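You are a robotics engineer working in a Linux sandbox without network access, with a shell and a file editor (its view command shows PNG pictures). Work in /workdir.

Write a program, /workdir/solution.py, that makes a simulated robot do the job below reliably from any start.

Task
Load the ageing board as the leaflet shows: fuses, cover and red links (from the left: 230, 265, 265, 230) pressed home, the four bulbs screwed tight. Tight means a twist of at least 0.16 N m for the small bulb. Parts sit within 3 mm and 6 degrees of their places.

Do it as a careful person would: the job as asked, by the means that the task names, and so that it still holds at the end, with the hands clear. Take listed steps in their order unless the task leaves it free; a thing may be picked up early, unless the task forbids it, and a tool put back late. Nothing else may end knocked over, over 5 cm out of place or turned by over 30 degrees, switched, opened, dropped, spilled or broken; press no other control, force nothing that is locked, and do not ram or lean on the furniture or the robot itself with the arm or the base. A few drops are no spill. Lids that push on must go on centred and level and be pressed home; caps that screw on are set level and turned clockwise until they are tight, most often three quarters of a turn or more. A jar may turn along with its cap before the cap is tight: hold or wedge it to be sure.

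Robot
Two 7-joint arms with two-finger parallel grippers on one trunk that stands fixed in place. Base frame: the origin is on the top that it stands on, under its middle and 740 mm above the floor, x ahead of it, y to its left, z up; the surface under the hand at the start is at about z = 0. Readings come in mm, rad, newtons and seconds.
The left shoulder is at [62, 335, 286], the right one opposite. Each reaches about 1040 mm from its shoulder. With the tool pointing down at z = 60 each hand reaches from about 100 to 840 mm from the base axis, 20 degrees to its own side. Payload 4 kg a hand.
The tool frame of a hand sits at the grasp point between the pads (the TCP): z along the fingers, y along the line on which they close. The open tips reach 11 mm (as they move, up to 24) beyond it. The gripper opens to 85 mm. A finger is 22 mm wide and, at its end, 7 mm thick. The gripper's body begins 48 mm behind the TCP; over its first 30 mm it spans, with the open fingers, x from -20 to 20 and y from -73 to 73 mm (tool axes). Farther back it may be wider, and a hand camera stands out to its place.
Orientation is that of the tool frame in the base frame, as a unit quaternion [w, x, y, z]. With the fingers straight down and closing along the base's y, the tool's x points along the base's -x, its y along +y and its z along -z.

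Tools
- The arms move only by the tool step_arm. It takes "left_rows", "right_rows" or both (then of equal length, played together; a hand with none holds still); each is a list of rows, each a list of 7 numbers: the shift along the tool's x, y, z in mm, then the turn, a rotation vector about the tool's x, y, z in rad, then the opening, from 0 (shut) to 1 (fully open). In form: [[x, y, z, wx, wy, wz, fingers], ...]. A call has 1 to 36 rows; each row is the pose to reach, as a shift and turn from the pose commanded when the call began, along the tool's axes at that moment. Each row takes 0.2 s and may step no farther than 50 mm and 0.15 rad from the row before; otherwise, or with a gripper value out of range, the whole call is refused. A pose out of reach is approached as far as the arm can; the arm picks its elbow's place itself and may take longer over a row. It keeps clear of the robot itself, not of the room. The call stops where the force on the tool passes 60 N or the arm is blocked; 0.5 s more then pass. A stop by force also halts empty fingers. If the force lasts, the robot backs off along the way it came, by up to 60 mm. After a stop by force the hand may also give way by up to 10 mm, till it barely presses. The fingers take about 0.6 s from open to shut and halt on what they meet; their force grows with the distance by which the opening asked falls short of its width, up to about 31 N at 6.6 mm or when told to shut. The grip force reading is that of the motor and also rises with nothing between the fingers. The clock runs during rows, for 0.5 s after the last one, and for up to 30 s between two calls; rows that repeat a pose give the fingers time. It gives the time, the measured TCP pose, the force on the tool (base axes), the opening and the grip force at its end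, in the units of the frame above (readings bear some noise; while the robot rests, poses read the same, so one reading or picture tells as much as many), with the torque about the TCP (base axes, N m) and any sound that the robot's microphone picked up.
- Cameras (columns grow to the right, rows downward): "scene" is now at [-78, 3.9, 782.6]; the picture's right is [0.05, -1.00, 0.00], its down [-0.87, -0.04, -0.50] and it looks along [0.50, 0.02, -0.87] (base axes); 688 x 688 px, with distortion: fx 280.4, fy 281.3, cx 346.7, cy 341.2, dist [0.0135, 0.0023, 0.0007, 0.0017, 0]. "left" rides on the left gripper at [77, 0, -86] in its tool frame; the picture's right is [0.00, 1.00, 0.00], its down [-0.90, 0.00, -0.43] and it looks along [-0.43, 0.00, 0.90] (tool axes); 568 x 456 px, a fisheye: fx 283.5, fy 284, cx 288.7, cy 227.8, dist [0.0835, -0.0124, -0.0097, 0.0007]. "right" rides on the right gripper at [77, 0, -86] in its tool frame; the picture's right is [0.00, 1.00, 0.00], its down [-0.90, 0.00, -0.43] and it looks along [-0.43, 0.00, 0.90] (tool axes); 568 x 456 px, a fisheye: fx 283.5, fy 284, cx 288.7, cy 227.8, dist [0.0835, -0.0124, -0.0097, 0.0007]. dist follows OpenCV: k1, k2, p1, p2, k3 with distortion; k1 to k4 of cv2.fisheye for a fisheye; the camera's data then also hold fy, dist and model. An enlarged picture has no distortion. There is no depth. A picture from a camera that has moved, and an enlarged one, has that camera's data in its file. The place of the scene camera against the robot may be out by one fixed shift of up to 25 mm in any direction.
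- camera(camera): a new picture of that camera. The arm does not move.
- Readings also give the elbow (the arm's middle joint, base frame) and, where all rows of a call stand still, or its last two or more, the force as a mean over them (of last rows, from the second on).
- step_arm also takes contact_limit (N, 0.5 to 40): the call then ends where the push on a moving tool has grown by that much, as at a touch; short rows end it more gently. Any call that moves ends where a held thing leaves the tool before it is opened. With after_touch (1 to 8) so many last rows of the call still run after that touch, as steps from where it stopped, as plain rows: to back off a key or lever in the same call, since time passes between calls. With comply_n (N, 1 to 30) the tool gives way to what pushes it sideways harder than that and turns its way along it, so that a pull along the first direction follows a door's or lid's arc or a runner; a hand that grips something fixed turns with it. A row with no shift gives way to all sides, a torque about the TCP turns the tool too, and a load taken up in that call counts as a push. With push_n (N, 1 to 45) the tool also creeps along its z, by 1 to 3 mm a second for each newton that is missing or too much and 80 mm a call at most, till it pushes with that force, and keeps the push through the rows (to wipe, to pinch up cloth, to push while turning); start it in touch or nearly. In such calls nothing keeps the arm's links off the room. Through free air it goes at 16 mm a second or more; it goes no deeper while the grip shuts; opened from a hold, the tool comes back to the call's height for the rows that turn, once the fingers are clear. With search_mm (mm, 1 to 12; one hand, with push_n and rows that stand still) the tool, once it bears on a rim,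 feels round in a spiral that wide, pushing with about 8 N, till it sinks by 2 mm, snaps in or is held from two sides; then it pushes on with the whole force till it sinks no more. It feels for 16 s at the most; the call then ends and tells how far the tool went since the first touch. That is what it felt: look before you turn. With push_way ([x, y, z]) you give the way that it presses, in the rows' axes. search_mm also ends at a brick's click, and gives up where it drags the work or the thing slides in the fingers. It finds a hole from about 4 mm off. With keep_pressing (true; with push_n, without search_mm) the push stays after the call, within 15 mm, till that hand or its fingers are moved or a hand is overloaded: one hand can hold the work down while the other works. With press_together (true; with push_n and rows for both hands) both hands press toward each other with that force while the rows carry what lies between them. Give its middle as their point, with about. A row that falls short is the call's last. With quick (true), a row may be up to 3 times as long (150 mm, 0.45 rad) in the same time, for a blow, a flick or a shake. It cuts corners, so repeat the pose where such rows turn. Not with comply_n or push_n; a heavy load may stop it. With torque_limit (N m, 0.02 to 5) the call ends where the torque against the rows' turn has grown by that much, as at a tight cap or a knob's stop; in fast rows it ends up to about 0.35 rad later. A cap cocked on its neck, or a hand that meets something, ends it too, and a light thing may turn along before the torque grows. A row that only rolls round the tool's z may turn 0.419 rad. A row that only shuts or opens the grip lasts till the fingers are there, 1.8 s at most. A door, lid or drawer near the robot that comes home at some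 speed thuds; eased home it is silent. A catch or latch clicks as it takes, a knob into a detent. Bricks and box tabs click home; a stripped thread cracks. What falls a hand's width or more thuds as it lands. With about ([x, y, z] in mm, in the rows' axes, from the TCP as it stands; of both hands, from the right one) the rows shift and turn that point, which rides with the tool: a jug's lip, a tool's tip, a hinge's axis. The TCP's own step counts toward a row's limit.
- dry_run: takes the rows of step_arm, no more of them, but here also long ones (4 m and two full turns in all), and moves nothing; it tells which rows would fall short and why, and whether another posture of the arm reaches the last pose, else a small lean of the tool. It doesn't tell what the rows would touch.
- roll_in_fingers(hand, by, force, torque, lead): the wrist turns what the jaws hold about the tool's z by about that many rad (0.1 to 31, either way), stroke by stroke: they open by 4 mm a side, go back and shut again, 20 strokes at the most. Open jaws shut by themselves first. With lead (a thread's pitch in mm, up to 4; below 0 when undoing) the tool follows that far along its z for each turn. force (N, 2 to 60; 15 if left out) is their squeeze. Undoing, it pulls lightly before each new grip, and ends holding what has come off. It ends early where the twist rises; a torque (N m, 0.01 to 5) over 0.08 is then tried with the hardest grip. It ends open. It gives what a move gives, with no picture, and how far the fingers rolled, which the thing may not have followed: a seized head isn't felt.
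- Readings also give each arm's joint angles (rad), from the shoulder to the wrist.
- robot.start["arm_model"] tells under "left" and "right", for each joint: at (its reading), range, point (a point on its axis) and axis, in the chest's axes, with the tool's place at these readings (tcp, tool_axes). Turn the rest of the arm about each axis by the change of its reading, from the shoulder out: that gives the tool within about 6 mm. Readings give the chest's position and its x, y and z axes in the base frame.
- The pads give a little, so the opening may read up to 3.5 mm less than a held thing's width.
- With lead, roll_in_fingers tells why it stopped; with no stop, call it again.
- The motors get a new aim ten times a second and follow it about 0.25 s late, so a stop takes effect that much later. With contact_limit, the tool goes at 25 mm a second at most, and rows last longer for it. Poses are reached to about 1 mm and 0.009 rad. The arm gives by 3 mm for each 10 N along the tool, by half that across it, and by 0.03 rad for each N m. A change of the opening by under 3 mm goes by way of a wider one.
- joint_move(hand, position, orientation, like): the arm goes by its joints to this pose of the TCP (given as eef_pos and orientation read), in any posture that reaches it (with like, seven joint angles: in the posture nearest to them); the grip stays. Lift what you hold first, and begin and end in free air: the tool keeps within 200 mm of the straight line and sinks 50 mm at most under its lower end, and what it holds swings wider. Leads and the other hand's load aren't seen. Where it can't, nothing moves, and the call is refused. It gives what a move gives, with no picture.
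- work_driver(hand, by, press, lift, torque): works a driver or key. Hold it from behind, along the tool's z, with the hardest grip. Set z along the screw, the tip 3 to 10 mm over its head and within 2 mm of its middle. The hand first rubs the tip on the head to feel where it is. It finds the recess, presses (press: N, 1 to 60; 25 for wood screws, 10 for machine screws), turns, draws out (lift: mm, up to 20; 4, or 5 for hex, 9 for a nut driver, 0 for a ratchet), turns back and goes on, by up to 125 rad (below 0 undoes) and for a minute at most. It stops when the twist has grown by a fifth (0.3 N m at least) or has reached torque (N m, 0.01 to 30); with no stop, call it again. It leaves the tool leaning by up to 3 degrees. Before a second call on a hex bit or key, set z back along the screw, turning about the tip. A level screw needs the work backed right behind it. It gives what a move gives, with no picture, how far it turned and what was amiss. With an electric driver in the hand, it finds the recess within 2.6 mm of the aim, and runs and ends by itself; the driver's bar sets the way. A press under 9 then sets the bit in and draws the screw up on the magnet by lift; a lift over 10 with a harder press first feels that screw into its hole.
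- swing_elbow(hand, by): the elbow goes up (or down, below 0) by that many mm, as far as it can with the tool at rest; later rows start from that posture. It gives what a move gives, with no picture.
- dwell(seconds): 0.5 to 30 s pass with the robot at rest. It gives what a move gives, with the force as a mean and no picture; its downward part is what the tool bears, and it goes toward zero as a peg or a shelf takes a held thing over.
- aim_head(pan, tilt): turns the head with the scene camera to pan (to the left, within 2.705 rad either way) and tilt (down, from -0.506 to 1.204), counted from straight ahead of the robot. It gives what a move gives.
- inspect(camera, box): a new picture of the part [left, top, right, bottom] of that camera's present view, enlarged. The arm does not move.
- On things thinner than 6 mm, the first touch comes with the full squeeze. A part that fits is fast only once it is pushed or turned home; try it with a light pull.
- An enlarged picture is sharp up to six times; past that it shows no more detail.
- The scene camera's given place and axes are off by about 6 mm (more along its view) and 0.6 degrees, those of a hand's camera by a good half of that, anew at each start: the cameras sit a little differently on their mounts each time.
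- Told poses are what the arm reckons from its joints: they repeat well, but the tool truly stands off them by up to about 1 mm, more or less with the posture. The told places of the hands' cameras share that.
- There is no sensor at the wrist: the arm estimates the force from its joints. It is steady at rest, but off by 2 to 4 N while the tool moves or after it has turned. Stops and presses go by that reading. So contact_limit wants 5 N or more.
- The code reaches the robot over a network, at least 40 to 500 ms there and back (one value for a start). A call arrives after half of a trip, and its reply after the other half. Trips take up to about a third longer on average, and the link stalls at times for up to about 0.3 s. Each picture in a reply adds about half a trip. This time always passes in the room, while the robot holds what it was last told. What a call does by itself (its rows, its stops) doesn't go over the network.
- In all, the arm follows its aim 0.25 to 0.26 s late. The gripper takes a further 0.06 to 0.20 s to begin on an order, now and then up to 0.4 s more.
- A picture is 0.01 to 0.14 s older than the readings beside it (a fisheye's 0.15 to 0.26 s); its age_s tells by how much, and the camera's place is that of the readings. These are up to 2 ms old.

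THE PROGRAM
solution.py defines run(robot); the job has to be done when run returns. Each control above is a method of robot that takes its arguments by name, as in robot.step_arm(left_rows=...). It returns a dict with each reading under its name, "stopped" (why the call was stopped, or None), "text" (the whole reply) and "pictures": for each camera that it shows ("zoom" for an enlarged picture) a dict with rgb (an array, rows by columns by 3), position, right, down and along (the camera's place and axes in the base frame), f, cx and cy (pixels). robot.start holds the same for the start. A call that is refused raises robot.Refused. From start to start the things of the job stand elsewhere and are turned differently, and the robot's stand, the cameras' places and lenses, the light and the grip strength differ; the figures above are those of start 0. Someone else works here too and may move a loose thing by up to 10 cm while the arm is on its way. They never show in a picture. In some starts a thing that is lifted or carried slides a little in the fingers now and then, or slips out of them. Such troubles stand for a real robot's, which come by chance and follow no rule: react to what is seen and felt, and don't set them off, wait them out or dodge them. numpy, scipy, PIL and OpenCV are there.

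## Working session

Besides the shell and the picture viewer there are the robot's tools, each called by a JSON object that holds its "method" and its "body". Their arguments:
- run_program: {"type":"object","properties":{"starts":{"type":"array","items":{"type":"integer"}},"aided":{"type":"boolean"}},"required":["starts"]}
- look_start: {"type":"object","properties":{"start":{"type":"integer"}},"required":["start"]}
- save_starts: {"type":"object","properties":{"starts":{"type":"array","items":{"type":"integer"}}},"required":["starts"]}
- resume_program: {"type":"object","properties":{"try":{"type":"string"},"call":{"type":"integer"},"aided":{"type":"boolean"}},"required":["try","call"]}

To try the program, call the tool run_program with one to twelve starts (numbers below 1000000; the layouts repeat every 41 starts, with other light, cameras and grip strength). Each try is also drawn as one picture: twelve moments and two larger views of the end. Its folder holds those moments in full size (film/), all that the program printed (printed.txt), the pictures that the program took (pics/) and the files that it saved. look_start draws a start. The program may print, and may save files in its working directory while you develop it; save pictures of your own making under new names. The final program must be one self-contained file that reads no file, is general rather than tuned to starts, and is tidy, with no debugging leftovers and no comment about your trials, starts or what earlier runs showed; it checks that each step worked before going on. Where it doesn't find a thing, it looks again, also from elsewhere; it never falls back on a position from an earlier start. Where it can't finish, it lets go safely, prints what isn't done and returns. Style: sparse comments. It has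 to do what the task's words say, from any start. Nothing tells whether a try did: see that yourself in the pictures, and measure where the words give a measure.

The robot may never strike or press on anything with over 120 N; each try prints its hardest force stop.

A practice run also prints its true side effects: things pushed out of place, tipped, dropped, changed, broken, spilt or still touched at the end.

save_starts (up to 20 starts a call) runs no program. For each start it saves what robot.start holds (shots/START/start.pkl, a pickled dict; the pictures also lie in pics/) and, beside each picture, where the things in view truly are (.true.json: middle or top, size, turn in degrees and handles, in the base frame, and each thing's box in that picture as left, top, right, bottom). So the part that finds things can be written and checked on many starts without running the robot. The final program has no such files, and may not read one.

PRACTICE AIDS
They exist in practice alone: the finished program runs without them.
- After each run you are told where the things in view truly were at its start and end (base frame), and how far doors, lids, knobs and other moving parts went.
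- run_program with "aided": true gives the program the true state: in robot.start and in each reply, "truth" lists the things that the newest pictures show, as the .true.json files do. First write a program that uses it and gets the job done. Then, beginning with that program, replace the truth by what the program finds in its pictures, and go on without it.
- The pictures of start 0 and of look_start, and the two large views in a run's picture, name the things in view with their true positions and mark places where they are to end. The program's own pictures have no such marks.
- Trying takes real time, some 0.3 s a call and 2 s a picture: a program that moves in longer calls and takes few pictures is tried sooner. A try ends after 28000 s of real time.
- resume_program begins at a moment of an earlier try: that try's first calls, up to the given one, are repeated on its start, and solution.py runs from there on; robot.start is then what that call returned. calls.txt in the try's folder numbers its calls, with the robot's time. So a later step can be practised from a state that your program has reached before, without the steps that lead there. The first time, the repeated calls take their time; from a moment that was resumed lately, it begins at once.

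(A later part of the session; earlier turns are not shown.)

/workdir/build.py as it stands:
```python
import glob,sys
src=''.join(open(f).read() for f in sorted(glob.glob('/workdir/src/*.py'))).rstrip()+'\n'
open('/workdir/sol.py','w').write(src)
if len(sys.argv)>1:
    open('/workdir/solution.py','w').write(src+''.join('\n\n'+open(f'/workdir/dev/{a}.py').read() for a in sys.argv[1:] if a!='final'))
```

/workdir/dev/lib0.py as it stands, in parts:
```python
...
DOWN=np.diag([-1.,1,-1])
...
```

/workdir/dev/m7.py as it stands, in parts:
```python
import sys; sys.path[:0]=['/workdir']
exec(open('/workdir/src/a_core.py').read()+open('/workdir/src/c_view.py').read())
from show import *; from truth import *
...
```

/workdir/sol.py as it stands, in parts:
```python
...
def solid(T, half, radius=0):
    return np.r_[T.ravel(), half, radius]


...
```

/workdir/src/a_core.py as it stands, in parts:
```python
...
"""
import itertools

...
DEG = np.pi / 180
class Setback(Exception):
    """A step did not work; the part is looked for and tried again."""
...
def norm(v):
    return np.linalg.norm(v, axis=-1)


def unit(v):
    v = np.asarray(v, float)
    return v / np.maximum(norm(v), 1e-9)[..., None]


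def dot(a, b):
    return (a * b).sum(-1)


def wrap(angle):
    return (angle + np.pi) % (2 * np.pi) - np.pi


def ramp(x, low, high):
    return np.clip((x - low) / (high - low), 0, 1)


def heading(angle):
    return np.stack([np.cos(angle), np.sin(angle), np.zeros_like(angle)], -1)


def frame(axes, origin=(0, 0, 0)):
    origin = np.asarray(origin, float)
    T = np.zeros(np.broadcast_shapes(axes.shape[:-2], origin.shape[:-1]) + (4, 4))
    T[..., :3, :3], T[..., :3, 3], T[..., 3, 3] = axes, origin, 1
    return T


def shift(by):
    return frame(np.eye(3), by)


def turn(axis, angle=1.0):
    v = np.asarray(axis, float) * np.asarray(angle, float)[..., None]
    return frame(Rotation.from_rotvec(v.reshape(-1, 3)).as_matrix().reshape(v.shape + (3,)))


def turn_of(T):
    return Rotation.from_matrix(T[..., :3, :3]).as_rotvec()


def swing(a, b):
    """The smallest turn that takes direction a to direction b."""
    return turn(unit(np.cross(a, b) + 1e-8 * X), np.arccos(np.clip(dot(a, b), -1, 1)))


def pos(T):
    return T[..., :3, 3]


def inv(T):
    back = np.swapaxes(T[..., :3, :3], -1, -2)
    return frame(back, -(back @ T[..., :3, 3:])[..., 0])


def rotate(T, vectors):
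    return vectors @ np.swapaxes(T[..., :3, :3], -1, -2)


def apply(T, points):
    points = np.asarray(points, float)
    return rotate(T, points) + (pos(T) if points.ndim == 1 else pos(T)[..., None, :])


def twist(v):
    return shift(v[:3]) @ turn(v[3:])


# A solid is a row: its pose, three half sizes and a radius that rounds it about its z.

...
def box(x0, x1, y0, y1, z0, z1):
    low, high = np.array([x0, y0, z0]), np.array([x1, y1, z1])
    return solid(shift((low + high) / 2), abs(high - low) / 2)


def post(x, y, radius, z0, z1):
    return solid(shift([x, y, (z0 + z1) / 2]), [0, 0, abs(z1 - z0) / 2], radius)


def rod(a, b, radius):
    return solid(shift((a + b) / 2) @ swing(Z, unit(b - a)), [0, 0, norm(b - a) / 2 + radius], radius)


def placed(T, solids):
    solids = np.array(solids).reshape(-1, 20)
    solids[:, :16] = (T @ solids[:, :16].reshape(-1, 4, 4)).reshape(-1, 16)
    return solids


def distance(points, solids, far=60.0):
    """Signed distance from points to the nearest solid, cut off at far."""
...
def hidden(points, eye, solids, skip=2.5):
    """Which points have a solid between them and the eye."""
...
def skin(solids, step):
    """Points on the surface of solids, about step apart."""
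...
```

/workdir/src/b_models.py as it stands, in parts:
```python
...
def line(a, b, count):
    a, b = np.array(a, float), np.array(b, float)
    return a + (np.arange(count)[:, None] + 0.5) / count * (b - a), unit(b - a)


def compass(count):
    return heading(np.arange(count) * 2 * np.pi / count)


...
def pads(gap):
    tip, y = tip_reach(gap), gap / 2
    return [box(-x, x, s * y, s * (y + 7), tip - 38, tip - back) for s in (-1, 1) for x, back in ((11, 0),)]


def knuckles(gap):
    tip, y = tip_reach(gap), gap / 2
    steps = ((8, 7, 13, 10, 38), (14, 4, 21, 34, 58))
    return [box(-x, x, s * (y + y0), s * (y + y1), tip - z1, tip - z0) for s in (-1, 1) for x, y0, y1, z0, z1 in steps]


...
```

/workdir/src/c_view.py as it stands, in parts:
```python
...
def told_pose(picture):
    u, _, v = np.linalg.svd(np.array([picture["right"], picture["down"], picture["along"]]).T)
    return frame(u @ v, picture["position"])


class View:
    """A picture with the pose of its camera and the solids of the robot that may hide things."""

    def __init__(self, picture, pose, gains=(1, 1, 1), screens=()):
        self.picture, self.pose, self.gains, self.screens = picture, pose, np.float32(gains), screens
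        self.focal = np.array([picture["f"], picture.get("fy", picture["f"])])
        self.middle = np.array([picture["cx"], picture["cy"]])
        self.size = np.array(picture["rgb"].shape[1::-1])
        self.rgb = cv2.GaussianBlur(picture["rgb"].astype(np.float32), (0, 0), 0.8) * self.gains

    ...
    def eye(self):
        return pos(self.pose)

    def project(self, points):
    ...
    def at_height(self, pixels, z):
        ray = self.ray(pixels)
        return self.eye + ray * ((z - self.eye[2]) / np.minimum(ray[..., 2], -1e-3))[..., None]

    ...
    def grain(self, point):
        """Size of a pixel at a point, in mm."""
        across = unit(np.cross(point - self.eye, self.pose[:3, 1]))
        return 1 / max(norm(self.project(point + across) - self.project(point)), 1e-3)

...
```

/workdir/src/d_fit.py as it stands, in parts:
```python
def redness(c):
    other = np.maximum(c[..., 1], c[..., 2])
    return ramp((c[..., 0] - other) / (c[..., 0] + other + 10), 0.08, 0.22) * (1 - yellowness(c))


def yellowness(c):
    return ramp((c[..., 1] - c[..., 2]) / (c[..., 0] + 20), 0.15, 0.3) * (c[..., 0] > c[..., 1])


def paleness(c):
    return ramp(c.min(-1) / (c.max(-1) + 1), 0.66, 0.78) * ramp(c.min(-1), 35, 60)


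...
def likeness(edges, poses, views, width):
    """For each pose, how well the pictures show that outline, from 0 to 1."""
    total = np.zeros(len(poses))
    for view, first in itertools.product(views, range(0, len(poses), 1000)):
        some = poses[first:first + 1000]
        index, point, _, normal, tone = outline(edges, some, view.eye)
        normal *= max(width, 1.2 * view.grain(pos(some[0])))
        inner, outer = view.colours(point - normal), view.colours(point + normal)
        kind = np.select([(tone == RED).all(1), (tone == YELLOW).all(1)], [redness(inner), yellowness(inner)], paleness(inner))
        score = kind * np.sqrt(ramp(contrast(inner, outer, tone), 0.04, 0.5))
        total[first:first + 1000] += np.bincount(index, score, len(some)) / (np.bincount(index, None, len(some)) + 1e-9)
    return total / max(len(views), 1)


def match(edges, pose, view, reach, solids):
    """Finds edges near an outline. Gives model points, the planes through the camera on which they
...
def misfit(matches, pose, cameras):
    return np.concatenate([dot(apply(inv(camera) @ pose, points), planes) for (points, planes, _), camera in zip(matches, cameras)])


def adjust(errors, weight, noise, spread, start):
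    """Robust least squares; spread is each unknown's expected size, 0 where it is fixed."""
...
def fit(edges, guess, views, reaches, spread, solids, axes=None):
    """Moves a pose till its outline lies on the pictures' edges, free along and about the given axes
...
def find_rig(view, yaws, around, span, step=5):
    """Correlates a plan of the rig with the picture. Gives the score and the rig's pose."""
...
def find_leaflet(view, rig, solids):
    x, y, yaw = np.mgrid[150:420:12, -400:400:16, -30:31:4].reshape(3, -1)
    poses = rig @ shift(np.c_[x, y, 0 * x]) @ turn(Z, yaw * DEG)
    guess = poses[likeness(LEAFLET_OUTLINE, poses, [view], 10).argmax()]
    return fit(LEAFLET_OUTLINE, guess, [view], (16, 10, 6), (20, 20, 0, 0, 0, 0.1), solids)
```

```bash
cd /workdir && cat > src/f_arm.py <<'E'
# ---------------------------------------------------------------- arms

UPPER_ARM, FOREARM, WRIST = 420.8, 314.3, 309.5
WIDE = 85.3


def cheapest(costs, extra, limit=240, batch=16):
    """Index and amount of the lowest costs + extra(indices), with as few calls of extra as may be."""
    order, best = np.argsort(costs)[:limit], (None, np.inf)
    for first in range(0, len(order), batch):
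        some = order[first:first + batch]
        some = some[costs[some] < best[1]]
        if not len(some):
            break
        totals = costs[some] + extra(some)
        if totals.min() < best[1]:
            best = some[totals.argmin()], totals.min()
    return best


def barred(condition):
    return np.where(condition, np.inf, 0)


def angle_between(A, B):
    return np.arccos(np.clip(((A[..., :3, :3] * B[..., :3, :3]).sum((-1, -2)) - 1) / 2, -1, 1))


@functools.lru_cache(None)
def hand_skin(gap):
    """Points on the hand, and the room that each is to keep."""
    groups = [(skin(pads(gap), 4.5), 0), (skin(knuckles(gap), 9), 1), (skin(HAND, 24), 8)]
    return np.vstack([points for points, _ in groups]), np.concatenate([[room] * len(points) for points, room in groups])


class Robot:
    """The robot's controls, with its latest readings."""

    def __init__(self, robot):
        self.robot, self.start, self.readings = robot, robot.start, dict(robot.start)

    def call(self, control, **arguments):
        try:
            reply = getattr(self.robot, control)(**arguments)
        except self.robot.Refused as refusal:
            raise Setback(f"{control} was refused: {refusal}")
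        self.readings.update(reply)
        return reply

    def picture(self, camera, wide=None, target=None, span=None):
        """A new picture: the whole view, or span mm around a target of the view wide."""
        if target is None:
            return self.call("camera", camera=camera)["pictures"][camera]
        half = int(np.clip(span / 2 / wide.grain(target), 50, 200))
        u, v = np.clip(wide.project(target), half, wide.size - half).astype(int).tolist()
        return self.call("inspect", camera=camera, box=[u - half, v - half, u + half, v + half])["pictures"]["zoom"]


class Arm:
    def __init__(self, robot, name):
        self.robot, self.name, self.side = robot, name, 1 if name == "left" else -1
        joints = robot.start["arm_model"][name]["point"]
        self.shoulder = np.add(robot.start["chest position"], [*joints[0][:2], joints[1][2]])
        self.lens = robot.start["pictures"][name]
        self.mount, self.mount_error = inv(self.pose) @ told_pose(self.lens), np.zeros(6)
        self.calibrated, self.opening, self.balks = False, WIDE, []

    def reading(self, what):
        return self.robot.readings[f"{self.name}_{what}"]

    @property
    def pose(self):
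        return frame(Rotation.from_quat(np.roll(self.reading("orientation"), -1)).as_matrix(), self.reading("eef_pos"))

    @property
    def gap(self):
        return self.reading("finger_gap")

    def polar(self, T):
        """Bearing and radius of the wrist about the base, height of the TCP, lean (two numbers) and spin."""
        wrist = pos(T) - WRIST * T[..., :3, 2] - self.shoulder
        bearing = np.arctan2(wrist[..., 1], wrist[..., 0])
        own = turn(Z, -bearing) @ T
        lean = swing(-Z, own[..., :3, 2])
        upright = inv(lean) @ own
        return np.stack([bearing, norm(wrist[..., :2]), pos(T)[..., 2], *turn_of(lean).T[:2],
                         np.arctan2(upright[..., 1, 0], upright[..., 0, 0])], -1)

    def from_polar(self, c):
        bearing, radius, height, a, b, spin = np.asarray(c, float).T
        T = turn(Z, bearing) @ turn(np.stack([a, b, 0 * a], -1)) @ turn(Z, spin + np.pi) @ DOWN
        T[..., :3, 3] = self.shoulder + radius[..., None] * heading(bearing) + WRIST * T[..., :3, 2]
        T[..., 2, 3] = height
        return T

    @property
    def polar_now(self):
        c, roll = self.polar(self.pose), -self.side * self.reading("joint angles")[6]
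        if abs(c[5]) > 2.5:
            c[5] = roll + wrap(c[5] - roll)
        return c

    def posture(self, T):
        """Elbow and wrist for tool poses, with the elbow high."""
        wrist = pos(T) - WRIST * T[..., :3, 2]
        way, span = unit(wrist - self.shoulder), norm(wrist - self.shoulder)[..., None]
        along = np.clip((UPPER_ARM ** 2 - FOREARM ** 2 + span ** 2) / (2 * span), 0, UPPER_ARM)
        return self.shoulder + along * way + np.sqrt(UPPER_ARM ** 2 - along ** 2) * unit(Z - way * way[..., 2:]), wrist

    def strain(self, T):
        """How awkward tool poses are for the arm; infinite out of reach."""
        elbow, wrist = self.posture(T)
        bearing, radius, _, a, b, spin = self.polar(T).T
        span, fore, tool = norm(wrist - self.shoulder), unit(wrist - elbow), T[..., :3, 2]
        bend = np.arccos(np.clip(dot(fore, tool), -1, 1))
        across = np.cross(Z, heading(bearing))
        hinge = np.cross(fore, tool)
        back = dot(hinge, across)
        hinge = hinge + 0.35 * across
        roll = np.arctan2(dot(hinge, T[..., :3, 0]), -dot(hinge, T[..., :3, 1]))
        roll = np.maximum(abs(spin), abs(roll) * (back > -0.2))
        cost = (3 * ramp(span, 310, 255) + 2 * ramp(span, 640, 715) + 2 * ramp(roll, 1.3, 2.3) ** 2 + ramp(bend, 1.5, 1.9)
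                + 2 * ramp(back, 0.1, -0.3) + 1.5 * np.hypot(a, b) + 2 * ramp(-self.side * bearing, 1.2, 2))
        cost = cost + barred((span < 255) | (span > 715) | (radius < 200) | (roll > 2.3) | (bend > 1.9) | (abs(bearing) > 2.5))
        return cost + sum(5 * ((norm(pos(T) - pos(balk)) < 50) & (angle_between(T, balk) < 0.25)) for balk in self.balks)

    def effort(self, T):
        change = abs(self.polar(T) - self.polar_now)
        return np.maximum(change[..., 3:].sum(-1), norm(pos(T) - pos(self.pose)) / 330)

    def column(self):
        x, y, z = self.shoulder
        return [post(x, y, 48, 0, z - 70), post(x, y, 72, z - 70, z + 50)]

    def limbs(self):
        elbow, wrist = np.array(self.reading("elbow")), apply(self.pose, -WRIST * Z)
        return [rod(self.shoulder, elbow, 62), rod(elbow, wrist, 55), *placed(self.pose, HAND), *self.fingers()]

    def fingers(self):
        gap = min(self.gap, WIDE)
        return placed(self.pose, pads(gap) + knuckles(gap) + HAND[:1])

    def room(self, T, gap, solids, load=(), far=25):
        """For tool poses, the least spare room between solids and the hand, its load or the forearm."""
        points, kept = hand_skin(round(gap))
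        room = (distance(apply(T, points), solids, far + 8) - kept).min(-1)
        if len(load):
            room = np.minimum(room, distance(apply(T, load), solids, far).min(-1))
        forearm = np.linspace(*self.posture(T), 8, axis=-2)
        return np.minimum(room, distance(forearm, solids, far + 65).min(-1) - 65)

    def rows(self, poses):
        steps = inv(self.pose) @ poses
        return np.c_[pos(steps), turn_of(steps), np.full(len(steps), min(self.opening / WIDE, 1))].tolist()

    def send(self, rows, **options):
        reply = self.robot.call("step_arm", **{f"{self.name}_rows": rows}, **options)
        if "left the tool" in (reply["stopped"] or ""):
            raise Setback("it slipped out of the fingers")
        return reply

    def follow(self, poses, **options):
        """Moves through close-set poses, with a soft start and end. Gives the last reply."""
        length = np.r_[0, np.cumsum(np.maximum(norm(np.diff(pos(poses), axis=0)) / 44, angle_between(poses[1:], poses[:-1]) / 0.135))]
        count = int(length[-1]) + 3
        pace = np.minimum(1, np.minimum(np.arange(count) + 1, count - np.arange(count)) / 3 + 0.01)
        left = poses[np.minimum(np.searchsorted(length, np.cumsum(pace) / pace.sum() * length[-1]), len(poses) - 1)]
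        left[-1] = poses[-1]
        while True:
            count = min(36, (np.maximum.accumulate(angle_between(left, self.pose)) < 2.7).sum())
            reply = self.send(self.rows(left[:count]), **options)
            if not reply["stopped"] and (norm(pos(left[count - 1]) - pos(self.pose)) > 12 or angle_between(left[count - 1], self.pose) > 0.06):
                self.balks.append(poses[-1])
                raise Setback("the arm fell short")
            left = left[count:]
            if reply["stopped"] or not len(left):
                return reply

    def glide(self, goal, **options):
        """Moves in a straight line. Gives why it was stopped, if it was."""
        step, share = inv(self.pose) @ goal, np.linspace(0, 1, 400)[:, None]
        return self.follow(self.pose @ shift(share * pos(step)) @ turn(share * turn_of(step)), **options)["stopped"]

    def settle(self, goal):
        for _ in range(2):
            if norm(pos(goal) - pos(self.pose)) > 0.3 or angle_between(goal, self.pose) > 0.005:
                self.glide(goal)

    def travel(self, goal, solids, load=()):
        """Moves round the base to a goal, on the lowest way that clears the solids."""
        start, end, ways = self.polar_now, self.polar(goal), []
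        for height, radius, upright in itertools.product((0, 110, 150, 190, 240, 300, 360, 430), (None, 330, 450), (False, True)):
            corners = np.array([start, start, start, end, end, end])
            corners[1:5, 2] = np.maximum(corners[1:5, 2], height)
            if radius:
                corners[2:4, 1] = radius
            if upright:
                corners[2:4, 3:5] = 0
            ways.append(corners)

        def poses(corners, count):
            return self.from_polar(np.linspace(corners[:-1], corners[1:], count, axis=1).reshape(-1, 6))

        def crowding(indices):
            way = poses(ways[indices[0]], 60)
            gone = np.r_[0, np.cumsum(norm(np.diff(pos(way), axis=0)) + 120 * angle_between(way[1:], way[:-1]))]
            some = np.unique(gone // 18, return_index=True)[1]
            wanted = np.minimum(20, np.minimum(ends[0] + 0.25 * gone, ends[1] + 0.25 * (gone[-1] - gone)) - 3)
            return np.array([60 * max((wanted[some] - self.room(way[some], self.gap, solids, load)).max(), 0)])

        ends = self.room(np.array([self.pose, goal]), self.gap, solids, load)
        lengths = norm(np.diff(ways, axis=1) * [400, 1, 1, 300, 300, 300]).sum(1)
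        index, cost = cheapest(lengths, crowding, batch=1)
        if cost - lengths[index] > 60 * 20:
            self.balks.append(goal)
            raise Setback("there is no clear way")
        stopped = self.follow(poses(ways[index], 1500))["stopped"]
        if stopped:
            self.balks.append(goal)
            raise Setback(stopped)
        sag = self.posture(self.pose)[0][2] - self.reading("elbow")[2]
        if sag > 120:
            self.robot.call("swing_elbow", hand=self.name, by=sag)

    def grip(self, opening):
        if opening != self.opening:
            self.opening = opening
            self.send(self.rows(self.pose[None]))

    def press(self, force, **options):
        """Pushes straight down with a force."""
        way = (-self.pose[2, :3]).tolist()
        return self.send(self.rows(self.pose[None]) * 6, push_n=force, push_way=way, **options)

    def camera(self, tool, error=None):
        return tool @ self.mount @ twist(self.mount_error if error is None else error)

    def look(self, target=None, span=None):
        picture = self.robot.picture(self.name, View(self.lens, self.camera(self.pose)), target, span)
        tool = frame((told_pose(picture) @ inv(self.mount))[:3, :3], pos(self.pose))
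        return View(picture, self.camera(tool), self.fingers(), tool)


E
python3 - <<'E'
import re
p='/workdir/src/a_core.py'; s=open(p).read()
s=s.replace("import itertools","import functools\nimport itertools")
s=s.replace('''# A solid is a row''','''DOWN = turn(Y, np.pi)


# A solid is a row''')
open(p,'w').write(s)
p='/workdir/src/c_view.py'; s=open(p).read()
s=s.replace('''    def __init__(self, picture, pose, gains=(1, 1, 1), screens=()):
        self.picture, self.pose, self.gains, self.screens = picture, pose, np.float32(gains), screens
''','''    def __init__(self, picture, pose, screens=(), tool=None):
        self.picture, self.pose, self.screens, self.tool = picture, pose, screens, tool
''').replace(" * self.gains","")
open(p,'w').write(s)
p='/workdir/src/d_fit.py'; s=open(p).read()
s=s.replace('''        kind = np.select([(tone == RED).all(1), (tone == YELLOW).all(1)], [redness(inner), yellowness(inner)], paleness(inner))
''','''        kind = np.select([(tone == t).all(1) for t in (RED, YELLOW, PALE)], [f(inner) for f in (redness, yellowness, paleness)], 1)
''')
open(p,'w').write(s)
E
cat > src/g_bench.py <<'E'
# ---------------------------------------------------------------- the bench

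LEANS = np.vstack([np.eye(4)[None], *[turn(compass(8), a * DEG) for a in (15, 30, 45)]])
POSTURES = (LEANS[:, None] @ turn(Z, np.arange(16) * np.pi / 8) @ DOWN).reshape(-1, 4, 4)
SIGHTS = unit([[a, b, 1] for a in (0, -0.22, -0.45) for b in (-0.4, 0, 0.4)])


class Bench:
    """What is known of the bench, and the looking that finds it out."""

    def __init__(self, robot):
        self.robot = robot
        self.arms = [Arm(robot, "left"), Arm(robot, "right")]
        self.rig, self.leaflet, self.scene_error = None, None, np.eye(4)
        self.loose, self.seated = [], {}

    def fixtures(self):
        solids = [*MAST, *self.arms[0].column(), *self.arms[1].column()]
        for pose, shape in ((self.rig, RIG + SURROUNDS), (self.leaflet, LEAFLET)):
            if pose is not None:
                solids.extend(placed(pose, shape))
        return solids

    def solids(self, arm=None, but=None):
        parts = [s for part in [*self.loose, *self.seated.values()] if part is not but for s in part.solids]
        return self.fixtures() + parts + [s for other in self.arms if arm and other is not arm for s in other.limbs()]

    def park(self, arm):
        rest = arm.from_polar([1.6 * arm.side, 330, 340, 0, 0, 0])
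        if norm(pos(rest) - pos(arm.pose)) > 20:
            arm.travel(rest, self.solids(arm))

    def take_turn(self, arm):
        """Clears the bench for one arm, and makes its camera fit to measure with."""
        self.park(next(other for other in self.arms if other is not arm))
        if not arm.calibrated:
            self.calibrate(arm)

    def scene(self, target=None, span=None):
        lens = self.robot.start["pictures"]["scene"]
        picture = self.robot.picture("scene", View(lens, self.scene_error @ told_pose(lens)), target, span)
        return View(picture, self.scene_error @ told_pose(picture), [s for arm in self.arms for s in arm.limbs()])

    def viewpoint(self, arm, target, away, solids, liking):
        """The best tool pose from which the camera sees a target; liking rates poses and lines of sight."""
        sights = rotate(POSTURES, SIGHTS)
        places = target - away * sights - rotate(POSTURES, pos(arm.mount))[:, None]
        poses, sights = frame(POSTURES[:, None, :3, :3], places).reshape(-1, 4, 4), sights.reshape(-1, 3)
        ring = target + 12 * compass(8) + 3 * Z

        def hindrance(some):
            room = arm.room(poses[some], arm.gap, solids)
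            return barred(room < 8) + ramp(room, 25, 8) + [8 * hidden(ring, target - away * sights[k], solids).mean() for k in some]

        index, cost = cheapest(arm.strain(poses) + 0.5 * arm.effort(poses) + liking(poses, sights), hindrance, limit=640)
        if index is None:
            raise Setback("the camera cannot be brought there")
        return poses[index]

    def calibrate(self, arm):
        """Finds the rig's pose and the camera's true place on the hand from three views."""
        spots = apply(self.rig, [[0, y, 45] for y in (-200, -100, 0, 60)])
        target = spots[(abs(norm(spots - arm.shoulder) - 520) + [150, 50, 0, 20]).argmin()]
        views, rigs = [], []
        for spin in (-1.4, 0, 1.4):
            solids = self.solids(arm) + [*placed(self.rig, box(-300, 300, -500, 600, 0, 95))]
            arm.travel(self.viewpoint(arm, target, 250, solids, lambda poses, _: 6 * abs(arm.polar(poses)[:, 5] - spin * arm.side)), solids)
            view = arm.look(target, 300)
            rig, agree = sight_rig(view, rigs[-1] if rigs else self.rig, self.fixtures()[:7])
            if agree > 0.4:
                views, rigs, self.rig = views + [view], rigs + [rig], level(rig)
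        if len(views) < 2:
            raise Setback("the board is not seen by the hand's camera")
        self.rig, arm.mount_error = align(arm, views, rigs)
        arm.calibrated = True

    def orient(self):
        """Finds the rig and the leaflet, and ties the scene camera to the arms."""
        for arm in self.arms:
            raised = arm.polar_now
            raised[1:3] = 330, 370
            arm.glide(arm.from_polar(raised))
            self.park(arm)
        wide = self.scene()
        _, guess = find_rig(wide, np.arange(0, 360, 4) * DEG, wide.at_height(wide.middle, 0), 850)
        close = self.scene(apply(guess, -80 * Y), 620)
        seen, agree = sight_rig(close, guess, self.fixtures())
        if agree < 0.3:
            raise Setback("the board is not seen")
        self.rig, self.leaflet = level(seen), find_leaflet(wide, seen, self.fixtures())[0]
        self.take_turn(min(self.arms, key=lambda arm: norm(apply(self.rig, -280 * Y) - arm.shoulder)))
        self.scene_error = self.rig @ inv(seen) @ self.scene_error
        self.leaflet = level(self.rig @ inv(seen) @ self.leaflet)


E
cat >> src/d_fit.py <<'E'
def level(T):
    return shift(pos(T) * [1, 1, 0]) @ turn(Z, np.arctan2(T[1, 0], T[0, 0]))


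def sight_rig(view, guess, screens):
    """The rig's pose as one picture shows it, and the share of its outline that agrees."""
    pivot = level(frame(guess[:3, :3], view.at_height(view.size / 2, 40)))
    for span, step, lift, yaw in ((42, 6, 12, 0.03), (6, 2, 5, 0.015), (2, 1, 2, 0.006)):
        x, y, z, a = np.mgrid[-span:span + 1:step, -span:span + 1:step, -2:3, -1:2].reshape(4, -1)
        toward = unit(view.eye - pos(pivot))
        poses = shift(np.c_[x, y, 0 * x] + np.outer(z * lift, toward)) @ pivot @ turn(Z, a * yaw) @ inv(pivot) @ guess
        guess = poses[likeness(RIG_OUTLINE[::3], poses, [view], 0.6 * step).argmax()]
    solids = [*screens, *placed(guess, RIG)]
    rig, agree = fit(RIG_OUTLINE, guess, [view], (4, 3, 2, 1.5), (10, 10, 10, 0.015, 0.015, 0.05), solids)
    return rig, np.nan_to_num(agree[0])


def align(arm, views, rigs):
    """The level pose of the rig and the camera's mounting error that explain all views."""
    matches = [match(RIG_OUTLINE, rig, view, 1.5, placed(rig, RIG)) for view, rig in zip(views, rigs)]
    weight, change = np.concatenate([m[2] for m in matches]), np.zeros(12)

    def errors(v):
        return misfit(matches, level(rigs[0]) @ twist(v[:6]), [arm.camera(view.tool, v[6:]) for view in views])

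    for noise in (3, 0.6, 0.3):
        change = adjust(errors, weight, noise, [20, 20, 0, 0, 0, 0.1, 4, 4, 4, 0.01, 0.01, 0.01], change)
    return level(rigs[0]) @ twist(change[:6]), change[6:]


E
tail -c 2600 src/d_fit.py | head -12
```

```text
radius in (22, 14)]
    for solids, z, shade in (([BOARD, TRAY], 3, 0.5), ([STRIP, BAR], 33, 0), (sockets[0], 3, 1), (sockets[1], 3, 0.3)):
        plan[distance(points + z * Z, solids) < 0] = shade
    plan, ticks, best = cv2.GaussianBlur(plan, (0, 0), 1), np.arange(-span, span, step), (-1, None)
    for yaw in yaws:
        pose = shift([around[0], around[1], 0]) @ turn(Z, yaw)
        red = cv2.GaussianBlur(plan_view(view, pose, ticks, ticks, 38)[..., 0], (0, 0), 1)
        _, score, _, (j, i) = cv2.minMaxLoc(cv2.matchTemplate(red, plan, cv2.TM_CCOEFF_NORMED))
        if score > best[0]:
            best = score, pose @ shift([ticks[i] - xs[0], ticks[j] - ys[0], 0])
    return best
```

```bash
cd /workdir && python3 - <<'E'
p='/workdir/src/g_bench.py'; s=open(p).read()
s=s.replace("[1.6 * arm.side, 330, 340, 0, 0, 0]","[1.7 * arm.side, *REST, 0, 0, 0]")
s=s.replace('''            raised = arm.polar_now
            raised[1:3] = 330, 370
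            arm.glide(arm.from_polar(raised))
''','''            bearing, *_, spin = arm.polar_now
            arm.travel(arm.from_polar([bearing, *REST, 0, 0, spin / 2]), self.solids(arm))
''')
s=s.replace("\n\n\nclass Bench","\nREST = 270, 460\n\n\nclass Bench")
open(p,'w').write(s)
E
cat > dev/log.py <<'E'
import pickle, time, traceback
np.set_printoptions(suppress=True, precision=2, linewidth=200)
LOG = dict(calls=[], views=[], notes=[], truth=[])
def note(*a):
    LOG['notes'].append(f"[{len(LOG['calls'])} v{len(LOG['views'])-1}] " + ' '.join(str(x) for x in a))
_call = Robot.call
def call(self, control, **k):
    r = _call(self, control, **k)
    LOG['calls'].append(dict(name=control, args={a: (len(b), b[-1]) if 'rows' in a else b for a, b in k.items()},
        r={a: b for a, b in r.items() if a not in ('pictures', 'text')}, cpu=time.process_time(), wall=time.time()))
    if control == 'roll_in_fingers' or 'search_mm' in k: LOG['calls'][-1]['text'] = r['text']
    if control == 'swing_elbow': note('SWING', k)
    return r
Robot.call = call
def logged(f):
    def g(self, *a, **k):
        v = f(self, *a, **k); v.n = len(LOG['views'])
        LOG['views'].append(dict(picture={a: b for a, b in v.picture.items() if a != 'rgb'}, jpg=cv2.imencode('.jpg', v.picture['rgb'], [1, 97, cv2.IMWRITE_JPEG_SAMPLING_FACTOR, 0x111111])[1],
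            pose=v.pose, screens=v.screens, tool=v.tool, call=len(LOG['calls']), cam=getattr(self, 'name', 'scene')))
        return v
    return g
Arm.look = logged(Arm.look); Bench.scene = logged(Bench.scene)
def spy(name, show):
    f = globals()[name]
    def g(*a, **k):
        r = f(*a, **k); note(name, show(r)); return r
    globals()[name] = g
def six(T): return np.r_[pos(T), turn_of(T) / DEG].round(1).tolist()
spy('find_rig', lambda r: (round(r[0], 2), six(r[1]))); spy('sight_rig', lambda r: (six(r[0]), round(float(r[1]), 2)))
spy('align', lambda r: (six(r[0]), (r[1] * [1, 1, 1, 1e3, 1e3, 1e3]).round(1).tolist())); spy('find_leaflet', lambda r: (six(r[0]), r[1]))
def guarded(main):
    def run(robot):
        t = time.time(); LOG['start'] = {a: b for a, b in robot.start.items() if a != 'pictures'}
        try: main(robot)
        except Exception: note('CRASH', traceback.format_exc()[-700:]); print(LOG['notes'][-1])
        note('wall', round(time.time() - t), 'cpu', round(time.process_time()))
        pickle.dump(LOG, open('out.pkl', 'wb')); open('notes.txt', 'w').write('\n'.join(LOG['notes']) + '\n')
    return run
E
cat > dev/tour.py <<'E'
def tour(robot):
    b = Bench(Robot(robot)); b.orient(); LOG['sets'] = []
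    for arm in b.arms: b.park(arm)
    LOG['sets'].append(('scene', [b.scene(apply(b.rig, [0, y, 0]), 560).n for y in (-300, 50, 400)]))
    T = [t for t in robot.start['truth'] if 'leaflet' not in t['name']]
    for t in T:
        c = t['centre']; h = t['size']
        class P: solids = [solid(shift(c) @ turn(Z, t['yaw'] * DEG), np.array(h) / 2)]
        b.loose.append(P)
    def which(c): return min(b.arms, key=lambda a: abs(norm((c - a.shoulder)[:2]) - 380))
    for arm in b.arms[::-1]:
        for y in (-280, 330):
            c = apply(b.rig, [0, y, 0])
            if which(c) is arm:
                b.take_turn(arm); s = b.solids(arm)
                arm.travel(b.viewpoint(arm, c + 100 * Z, 270, s, lambda p, sg: 6 * norm(sg[:, :2])), s); LOG['sets'].append(('wide', [arm.look().n]))
        for t, P in zip(T, b.loose):
            c = np.array(t['centre'], float) + (13 * Z if 'cover' in t['name'] else 0)
            if which(c) is not arm: continue
            try:
                b.take_turn(arm); s = b.solids(arm, P); vs = []
                for k in range(2):
                    def liking(p, sg):
                        cost = 4 * abs(norm(sg[:, :2]) - 0.38)
                        return cost + sum(12 * np.maximum(0.75 - norm(sg - unit(c - v.eye)), 0) for v in vs)
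                    arm.travel(b.viewpoint(arm, c, 210, s, liking), b.solids(arm)); vs.append(arm.look(c, 170))
                LOG['sets'].append((t['name'], [v.n for v in vs], t))
            except Setback as e: note('SETBACK', t['name'], c, e)
    LOG['rig'], LOG['leaflet'] = b.rig, b.leaflet
run = guarded(tour)
E
python3 build.py log tour; df -h /workdir | tail -1; python3 -c "
from sol import *; from truth import *
class R: start=start(2)
r=Robot(R); b=Bench(r); import time
b.rig=shift([295,20,0]); a=b.arms[1]; print(a.polar_now,a.strain(a.pose[None]),a.mount.round(3),abs(a.from_polar(a.polar_now)-a.pose).max(), len(hand_skin(20)[0]))
for sp in (-2,-1,0,1,2): print(a.strain(a.from_polar([[.3,450,100,0,0,sp]])))
t=time.time(); T=b.viewpoint(a,np.array([300,-200,10.]),210,b.solids(a),lambda p,s:0); print(time.time()-t,a.polar(T))
a.send=lambda rows,**k: print(len(rows),np.round(rows[:2],2),time.time()-t) or 1/0
a.travel(T,b.solids(a))
" 2>&1 | tail -22
```

```text
/dev/vda        252G  1.8G   80G   3% /
    stopped = self.follow(poses(ways[index], 1500))["stopped"]
              ~~~~~~~~~~~^^^^^^^^^^^^^^^^^^^^^^^^^^
  File "/workdir/sol.py", line 703, in follow
    reply = self.send(self.rows(left[:count]), **options)
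  File "<string>", line 8, in <lambda>
    a.send=lambda rows,**k: print(len(rows),np.round(rows[:2],2),time.time()-t) or 1/0
                                                                                   ~^~
ZeroDivisionError: division by zero
[2.40166589e-01 4.48574832e+02 3.09900000e+02 0.00000000e+00
 0.00000000e+00 2.90142606e+00] [inf] [[  0.     -0.902  -0.431  78.2  ]
 [  1.      0.      0.     -0.3  ]
 [ -0.     -0.431   0.902 -85.4  ]
 [  0.      0.      0.      1.   ]] 5.684341886080802e-14 840
[0.98000004]
[3.16101364e-08]
[3.16101364e-08]
[3.16101364e-08]
[0.98000003]
0.05486702919006348 [1.61635306e-01 3.22495634e+02 1.19580105e+02 0.00000000e+00
 0.00000000e+00 1.40916102e+00]
14 [[ 3.28 -1.83  5.46  0.   -0.    0.05  1.  ]
 [ 9.69 -5.37 16.12  0.   -0.    0.13  1.  ]] 0.07363080978393555
```

```bash
cd /workdir && wc -l src/*
```

```text
  178 src/a_core.py
  119 src/b_models.py
   71 src/c_view.py
  164 src/d_fit.py
  243 src/f_arm.py
   95 src/g_bench.py
  870 total
```

{"method": "run_program", "body": {"starts": [2,12,14,20], "aided": true}}

```text
start 2: the program ran to its end; ended at 196 s after 85 calls; force stops 0; side effects: none; picture: runs/009_start2/film.png
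truly, at the start (base frame, mm): cartridge fuse middle [288.0, -156.0, 10.0], turned 5.0 degrees; cartridge fuse middle [325.0, -259.0, 11.0], turned -6.0 degrees; cartridge fuse middle [427.0, -132.0, 5.0], turned -128.0 degrees; cartridge fuse middle [433.0, -293.0, 5.0], turned 131.0 degrees; red link plug middle [149.0, -222.0, 19.0], turned 15.0 degrees; red link plug middle [444.0, -271.0, 19.0], turned -30.0 degrees; red link plug middle [414.0, 17.0, 19.0], turned 47.0 degrees; red link plug middle [133.0, -149.0, 19.0], turned -173.0 degrees; small bulb middle [272.0, 410.0, 23.0], turned 180.0 degrees; small bulb middle [62.0, 138.0, 43.0], turned -2.0 degrees; small bulb middle [378.0, 361.0, 43.0], turned -21.0 degrees; small bulb middle [332.0, 260.0, 49.0], turned 60.0 degrees; clear fuse cover middle [461.0, 439.0, 20.0], turned -1.0 degrees; ageing leaflet middle [605.0, -41.0, 133.0], turned -94.0 degrees
truly, at the end (base frame, mm): cartridge fuse middle [288.0, -156.0, 10.0], turned 5.0 degrees; cartridge fuse middle [325.0, -259.0, 11.0], turned -6.0 degrees; cartridge fuse middle [427.0, -132.0, 5.0], turned -128.0 degrees; cartridge fuse middle [433.0, -293.0, 5.0], turned 131.0 degrees; red link plug middle [149.0, -222.0, 19.0], turned 15.0 degrees; red link plug middle [444.0, -271.0, 19.0], turned -30.0 degrees; red link plug middle [414.0, 17.0, 19.0], turned 47.0 degrees; red link plug middle [133.0, -149.0, 19.0], turned -173.0 degrees; small bulb middle [272.0, 410.0, 23.0], turned 180.0 degrees; small bulb middle [62.0, 138.0, 43.0], turned -2.0 degrees; small bulb middle [378.0, 361.0, 43.0], turned -21.0 degrees; small bulb middle [332.0, 260.0, 49.0], turned 60.0 degrees; clear fuse cover middle [461.0, 439.0, 20.0], turned -1.0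 degrees; red tape gun middle [423.0, 802.0, 29.0], turned 5.0 degrees

start 12: the program ran to its end; ended at 31 s after 9 calls; force stops 0; side effects: none; picture: runs/009_start12/film.png
truly, at the start (base frame, mm): cartridge fuse middle [309.0, -310.0, 11.0], turned -86.0 degrees; cartridge fuse middle [268.0, -360.0, 11.0], turned 21.0 degrees; cartridge fuse middle [362.0, -295.0, 5.0], turned -28.0 degrees; cartridge fuse middle [431.0, -390.0, 5.0], turned -69.0 degrees; red link plug middle [121.0, -206.0, 19.0], turned -68.0 degrees; red link plug middle [376.0, -358.0, 19.0], turned -91.0 degrees; red link plug middle [274.0, -414.0, 25.0], turned -78.0 degrees; red link plug middle [361.0, -245.0, 7.0], turned 18.0 degrees; small bulb middle [198.0, 240.0, 49.0], turned -90.0 degrees; small bulb middle [87.0, 161.0, 43.0], turned -151.0 degrees; small bulb middle [282.0, 240.0, 49.0], turned 10.0 degrees; small bulb middle [218.0, 116.0, 21.0], turned -89.0 degrees; clear fuse cover middle [338.0, 329.0, 20.0], turned 3.0 degrees; ageing leaflet middle [543.0, -115.0, 133.0], turned -84.0 degrees; yellow lead middle [295.0, -681.0, 3.0]; yellow plug middle [315.0, -786.0, 7.0], turned -1.0 degrees
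truly, at the end (base frame, mm): cartridge fuse middle [309.0, -310.0, 11.0], turned -86.0 degrees; cartridge fuse middle [268.0, -360.0, 11.0], turned 21.0 degrees; cartridge fuse middle [362.0, -295.0, 5.0], turned -28.0 degrees; cartridge fuse middle [431.0, -390.0, 5.0], turned -69.0 degrees; red link plug middle [121.0, -206.0, 19.0], turned -68.0 degrees; red link plug middle [376.0, -358.0, 19.0], turned -91.0 degrees; red link plug middle [274.0, -414.0, 25.0], turned -78.0 degrees; red link plug middle [361.0, -245.0, 7.0], turned 18.0 degrees; small bulb middle [198.0, 240.0, 49.0], turned -90.0 degrees; small bulb middle [87.0, 161.0, 43.0], turned -151.0 degrees; small bulb middle [282.0, 240.0, 49.0], turned 10.0 degrees; small bulb middle [218.0, 116.0, 21.0], turned -89.0 degrees; clear fuse cover middle [338.0, 329.0, 20.0], turned 3.0 degrees; ageing leaflet middle [543.0, -115.0, 133.0], turned -84.0 degrees
[9 v1] CRASH ^^^^^^^^^^^^^^^^^
  File "solution.py", line 813, in take_turn
    self.calibrate(arm)
    ~~~~~~~~~~~~~~^^^^^
  File "solution.py", line 843, in calibrate
    arm.travel(self.viewpoint(arm, target, 250, solids, lambda poses, _: 6 * abs(arm.polar(poses)[:, 5] - spin * arm.side)), solids)
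    ~~~~~~~~~~^^^^^^^^^^^^^^^^^^^^^^^^^^^^^^^^^^^^^^^^^^^^^^^^^^^^^^^^^^^^^^^^^^^^^^^^^^^^^^^^^^^^^^^^^^^^^^^^^^^^^^^^^^^^^^^^^^^^^^
  File "solution.py", line 749, in travel
    stopped = self.follow(poses(ways[index], 1500))["stopped"]
              ~~~~~~~~~~~^^^^^^^^^^^^^^^^^^^^^^^^^^
  File "solution.py", line 706, in follow
    raise Setback("the arm fell short")
<run_path>.Setback: the arm fell short

start 14: the program ran to its end; ended at 18 s after 7 calls; force stops 0; side effects: none; picture: runs/009_start14/film.png
truly, at the start (base frame, mm): cartridge fuse middle [250.0, 351.0, 11.0], turned -7.0 degrees; cartridge fuse middle [433.0, 277.0, 5.0], turned 143.0 degrees; cartridge fuse middle [385.0, 328.0, 11.0], turned 26.0 degrees; cartridge fuse middle [322.0, 301.0, 11.0], turned -175.0 degrees; red link plug middle [126.0, 458.0, 19.0], turned -6.0 degrees; red link plug middle [204.0, 197.0, 7.0], turned 10.0 degrees; red link plug middle [226.0, 159.0, 19.0], turned -42.0 degrees; red link plug middle [530.0, 322.0, 19.0], turned -117.0 degrees; small bulb middle [93.0, 866.0, 43.0], turned 21.0 degrees; small bulb middle [95.0, 729.0, 43.0], turned -22.0 degrees; small bulb middle [263.0, 845.0, 49.0], turned 87.0 degrees; small bulb middle [362.0, 767.0, 22.0], turned 92.0 degrees; clear fuse cover middle [459.0, 934.0, 20.0], turned -1.0 degrees; ageing leaflet middle [624.0, 590.0, 133.0], turned -91.0 degrees; yellow lead middle [345.0, -31.0, 3.0]; yellow plug middle [365.0, -136.0, 7.0], turned -2.0 degrees
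truly, at the end (base frame, mm): cartridge fuse middle [250.0, 351.0, 11.0], turned -7.0 degrees; cartridge fuse middle [433.0, 277.0, 5.0], turned 143.0 degrees; cartridge fuse middle [385.0, 328.0, 11.0], turned 26.0 degrees; cartridge fuse middle [322.0, 301.0, 11.0], turned -175.0 degrees; red link plug middle [126.0, 458.0, 19.0], turned -6.0 degrees; red link plug middle [204.0, 197.0, 7.0], turned 10.0 degrees; red link plug middle [226.0, 159.0, 19.0], turned -42.0 degrees; red link plug middle [530.0, 322.0, 19.0], turned -117.0 degrees; small bulb middle [93.0, 866.0, 43.0], turned 21.0 degrees; small bulb middle [95.0, 729.0, 43.0], turned -22.0 degrees; small bulb middle [263.0, 845.0, 49.0], turned 87.0 degrees; small bulb middle [362.0, 767.0, 22.0], turned 92.0 degrees; clear fuse cover middle [459.0, 934.0, 20.0], turned -1.0 degrees
[7 v1] CRASH Traceback (most recent call last):
  File "solution.py", line 904, in run
    try: main(robot)
         ~~~~^^^^^^^
  File "solution.py", line 912, in tour
    b = Bench(Robot(robot)); b.orient(); LOG['sets'] = []
                             ~~~~~~~~^^
  File "solution.py", line 864, in orient
    raise Setback("the board is not seen")
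<run_path>.Setback: the board is not seen

start 20: the program ran to its end; ended at 187 s after 86 calls; force stops 0; side effects: none; picture: runs/009_start20/film.png
truly, at the start (base frame, mm): cartridge fuse middle [375.0, -193.0, 5.0], turned 2.0 degrees; cartridge fuse middle [232.0, -418.0, 5.0], turned -64.0 degrees; cartridge fuse middle [379.0, -299.0, 5.0], turned -55.0 degrees; cartridge fuse middle [471.0, -256.0, 5.0], turned -25.0 degrees; red link plug middle [259.0, -304.0, 13.0], turned 57.0 degrees; red link plug middle [297.0, -452.0, 19.0], turned -13.0 degrees; red link plug middle [125.0, 18.0, 19.0], turned 90.0 degrees; red link plug middle [11.0, -163.0, 19.0], turned -172.0 degrees; small bulb middle [198.0, 290.0, 49.0], turned -90.0 degrees; small bulb middle [71.0, 127.0, 43.0], turned -145.0 degrees; small bulb middle [282.0, 290.0, 49.0], turned 10.0 degrees; small bulb middle [288.0, 159.0, 43.0], turned 13.0 degrees; clear fuse cover middle [365.0, 441.0, 20.0], turned 20.0 degrees; ageing leaflet middle [463.0, 77.0, 133.0], turned -87.0 degrees
truly, at the end (base frame, mm): cartridge fuse middle [375.0, -193.0, 5.0], turned 2.0 degrees; cartridge fuse middle [232.0, -418.0, 5.0], turned -64.0 degrees; cartridge fuse middle [379.0, -299.0, 5.0], turned -55.0 degrees; cartridge fuse middle [471.0, -256.0, 5.0], turned -25.0 degrees; red link plug middle [259.0, -304.0, 13.0], turned 57.0 degrees; red link plug middle [297.0, -452.0, 19.0], turned -13.0 degrees; red link plug middle [125.0, 18.0, 19.0], turned 90.0 degrees; red link plug middle [11.0, -163.0, 19.0], turned -172.0 degrees; small bulb middle [198.0, 290.0, 49.0], turned -90.0 degrees; small bulb middle [71.0, 127.0, 43.0], turned -145.0 degrees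; small bulb middle [282.0, 290.0, 49.0], turned 10.0 degrees; small bulb middle [288.0, 159.0, 43.0], turned 13.0 degrees; clear fuse cover middle [365.0, 441.0, 20.0], turned 20.0 degrees; red tape gun middle [373.0, 752.0, 29.0], turned 5.0 degrees
```

```bash
cd /workdir; for d in runs/009_*; do echo $d; cut -c1-200 $d/notes.txt; done
```

```text
runs/009_start12
[6 v0] find_rig (0.7, [249.8, -68.7, 0.0, 0.0, 0.0, 0.0])
[7 v1] sight_rig ([242.4, -69.8, 20.1, 0.0, 0.1, -0.4], 0.95)
[7 v1] find_leaflet ([542.0, -105.7, 19.7, 0.0, 0.1, 5.9], array([1.]))
[9 v1] CRASH ^^^^^^^^^^^^^^^^^
  File "solution.py", line 813, in take_turn
    self.calibrate(arm)
    ~~~~~~~~~~~~~~^^^^^
  File "solution.py", line 843, in calibrate
    arm.travel(self.viewpoint(arm, target, 250, solids, lambda poses, _: 6 * abs(arm.polar(poses)[:, 5] - spin * arm.side)), solids)
    ~~~~~~~~~~^^^^^^^^^^^^^^^^^^^^^^^^^^^^^^^^^^^^^^^^^^^^^^^^^^^^^^^^^^^^^^^^^^^^^^^^^^^^^^^^^^^^^^^^^^^^^^^^^^^^^^^^^^^^^^^^^^^^^^
  File "solution.py", line 749, in travel
    stopped = self.follow(poses(ways[index], 1500))["stopped"]
              ~~~~~~~~~~~^^^^^^^^^^^^^^^^^^^^^^^^^^
  File "solution.py", line 706, in follow
    raise Setback("the arm fell short")
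<run_path>.Setback: the arm fell short

[9 v1] wall 26 cpu 7
runs/009_start14
[6 v0] find_rig (0.46, [930.6, 632.4, 0.0, 0.0, 0.0, 176.0])
[7 v1] sight_rig ([952.9, 627.2, 3.2, -0.1, -0.5, 179.6], 0.28)
[7 v1] CRASH Traceback (most recent call last):
  File "solution.py", line 904, in run
    try: main(robot)
         ~~~~^^^^^^^
  File "solution.py", line 912, in tour
    b = Bench(Robot(robot)); b.orient(); LOG['sets'] = []
                             ~~~~~~~~^^
  File "solution.py", line 864, in orient
    raise Setback("the board is not seen")
<run_path>.Setback: the board is not seen

[7 v1] wall 16 cpu 4
runs/009_start2
[7 v0] find_rig (0.8, [298.5, 42.1, 0.0, 0.0, 0.0, -4.0])
[8 v1] sight_rig ([294.5, 38.6, 7.0, 0.6, 0.3, 0.1], 0.97)
[8 v1] find_leaflet ([606.5, -21.2, 4.9, 0.6, 0.3, -3.6], array([1.]))
[11 v2] sight_rig ([293.9, 26.8, 1.2, 0.6, -0.1, 0.2], 0.94)
[13 v3] sight_rig ([301.6, 21.0, 0.6, 0.1, -0.4, 0.2], 0.92)
[15 v4] sight_rig ([299.0, 13.7, 2.1, -0.4, -0.3, 0.2], 0.96)
[15 v4] align ([294.9, 19.7, 0.0, 0.0, 0.0, 0.1], [-2.0, 2.5, 2.8, -8.1, -7.2, -1.3])
[51 v21] sight_rig ([289.2, 20.6, 3.1, 0.1, 0.4, 0.6], 0.93)
[53 v22] sight_rig ([291.3, 14.9, 2.3, -0.4, 0.1, 0.5], 0.99)
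[55 v23] sight_rig ([299.9, 17.2, 3.9, -0.0, -0.6, 0.6], 0.9)
[55 v23] align ([294.9, 19.9, 0.0, 0.0, 0.0, 0.2], [-2.8, 0.4, 4.5, -5.4, -6.9, 3.3])
[85 v38] wall 152 cpu 32
runs/009_start20
[7 v0] find_rig (0.62, [231.5, -26.0, 0.0, 0.0, 0.0, 0.0])
[8 v1] sight_rig ([236.2, -32.0, 1.1, 0.3, 0.2, -0.2], 0.97)
[8 v1] find_leaflet ([456.5, 75.7, 0.7, 0.3, 0.2, 2.7], array([1.]))
[11 v2] sight_rig ([245.0, -34.8, -3.6, 0.1, -0.0, 0.1], 0.87)
[13 v3] sight_rig ([240.4, -31.9, -3.7, 0.0, 0.2, 0.2], 0.93)
[15 v4] sight_rig ([242.7, -25.1, -3.5, 0.2, -0.0, 0.2], 0.96)
[15 v4] align ([244.9, -29.7, 0.0, 0.0, 0.0, 0.0], [3.2, -2.2, -4.9, -1.2, 0.3, 2.4])
[59 v25] sight_rig ([244.4, -33.1, -0.1, -0.1, -0.4, 0.1], 0.98)
[61 v26] sight_rig ([246.7, -33.8, 0.1, -0.1, -0.3, 0.1], 0.97)
[63 v27] sight_rig ([248.2, -28.9, 0.0, 0.2, -0.2, 0.0], 0.98)
[63 v27] align ([245.0, -30.8, 0.0, 0.0, 0.0, -0.3], [0.5, 2.0, 1.0, -2.8, -1.2, 6.8])
[86 v38] wall 153 cpu 30
```

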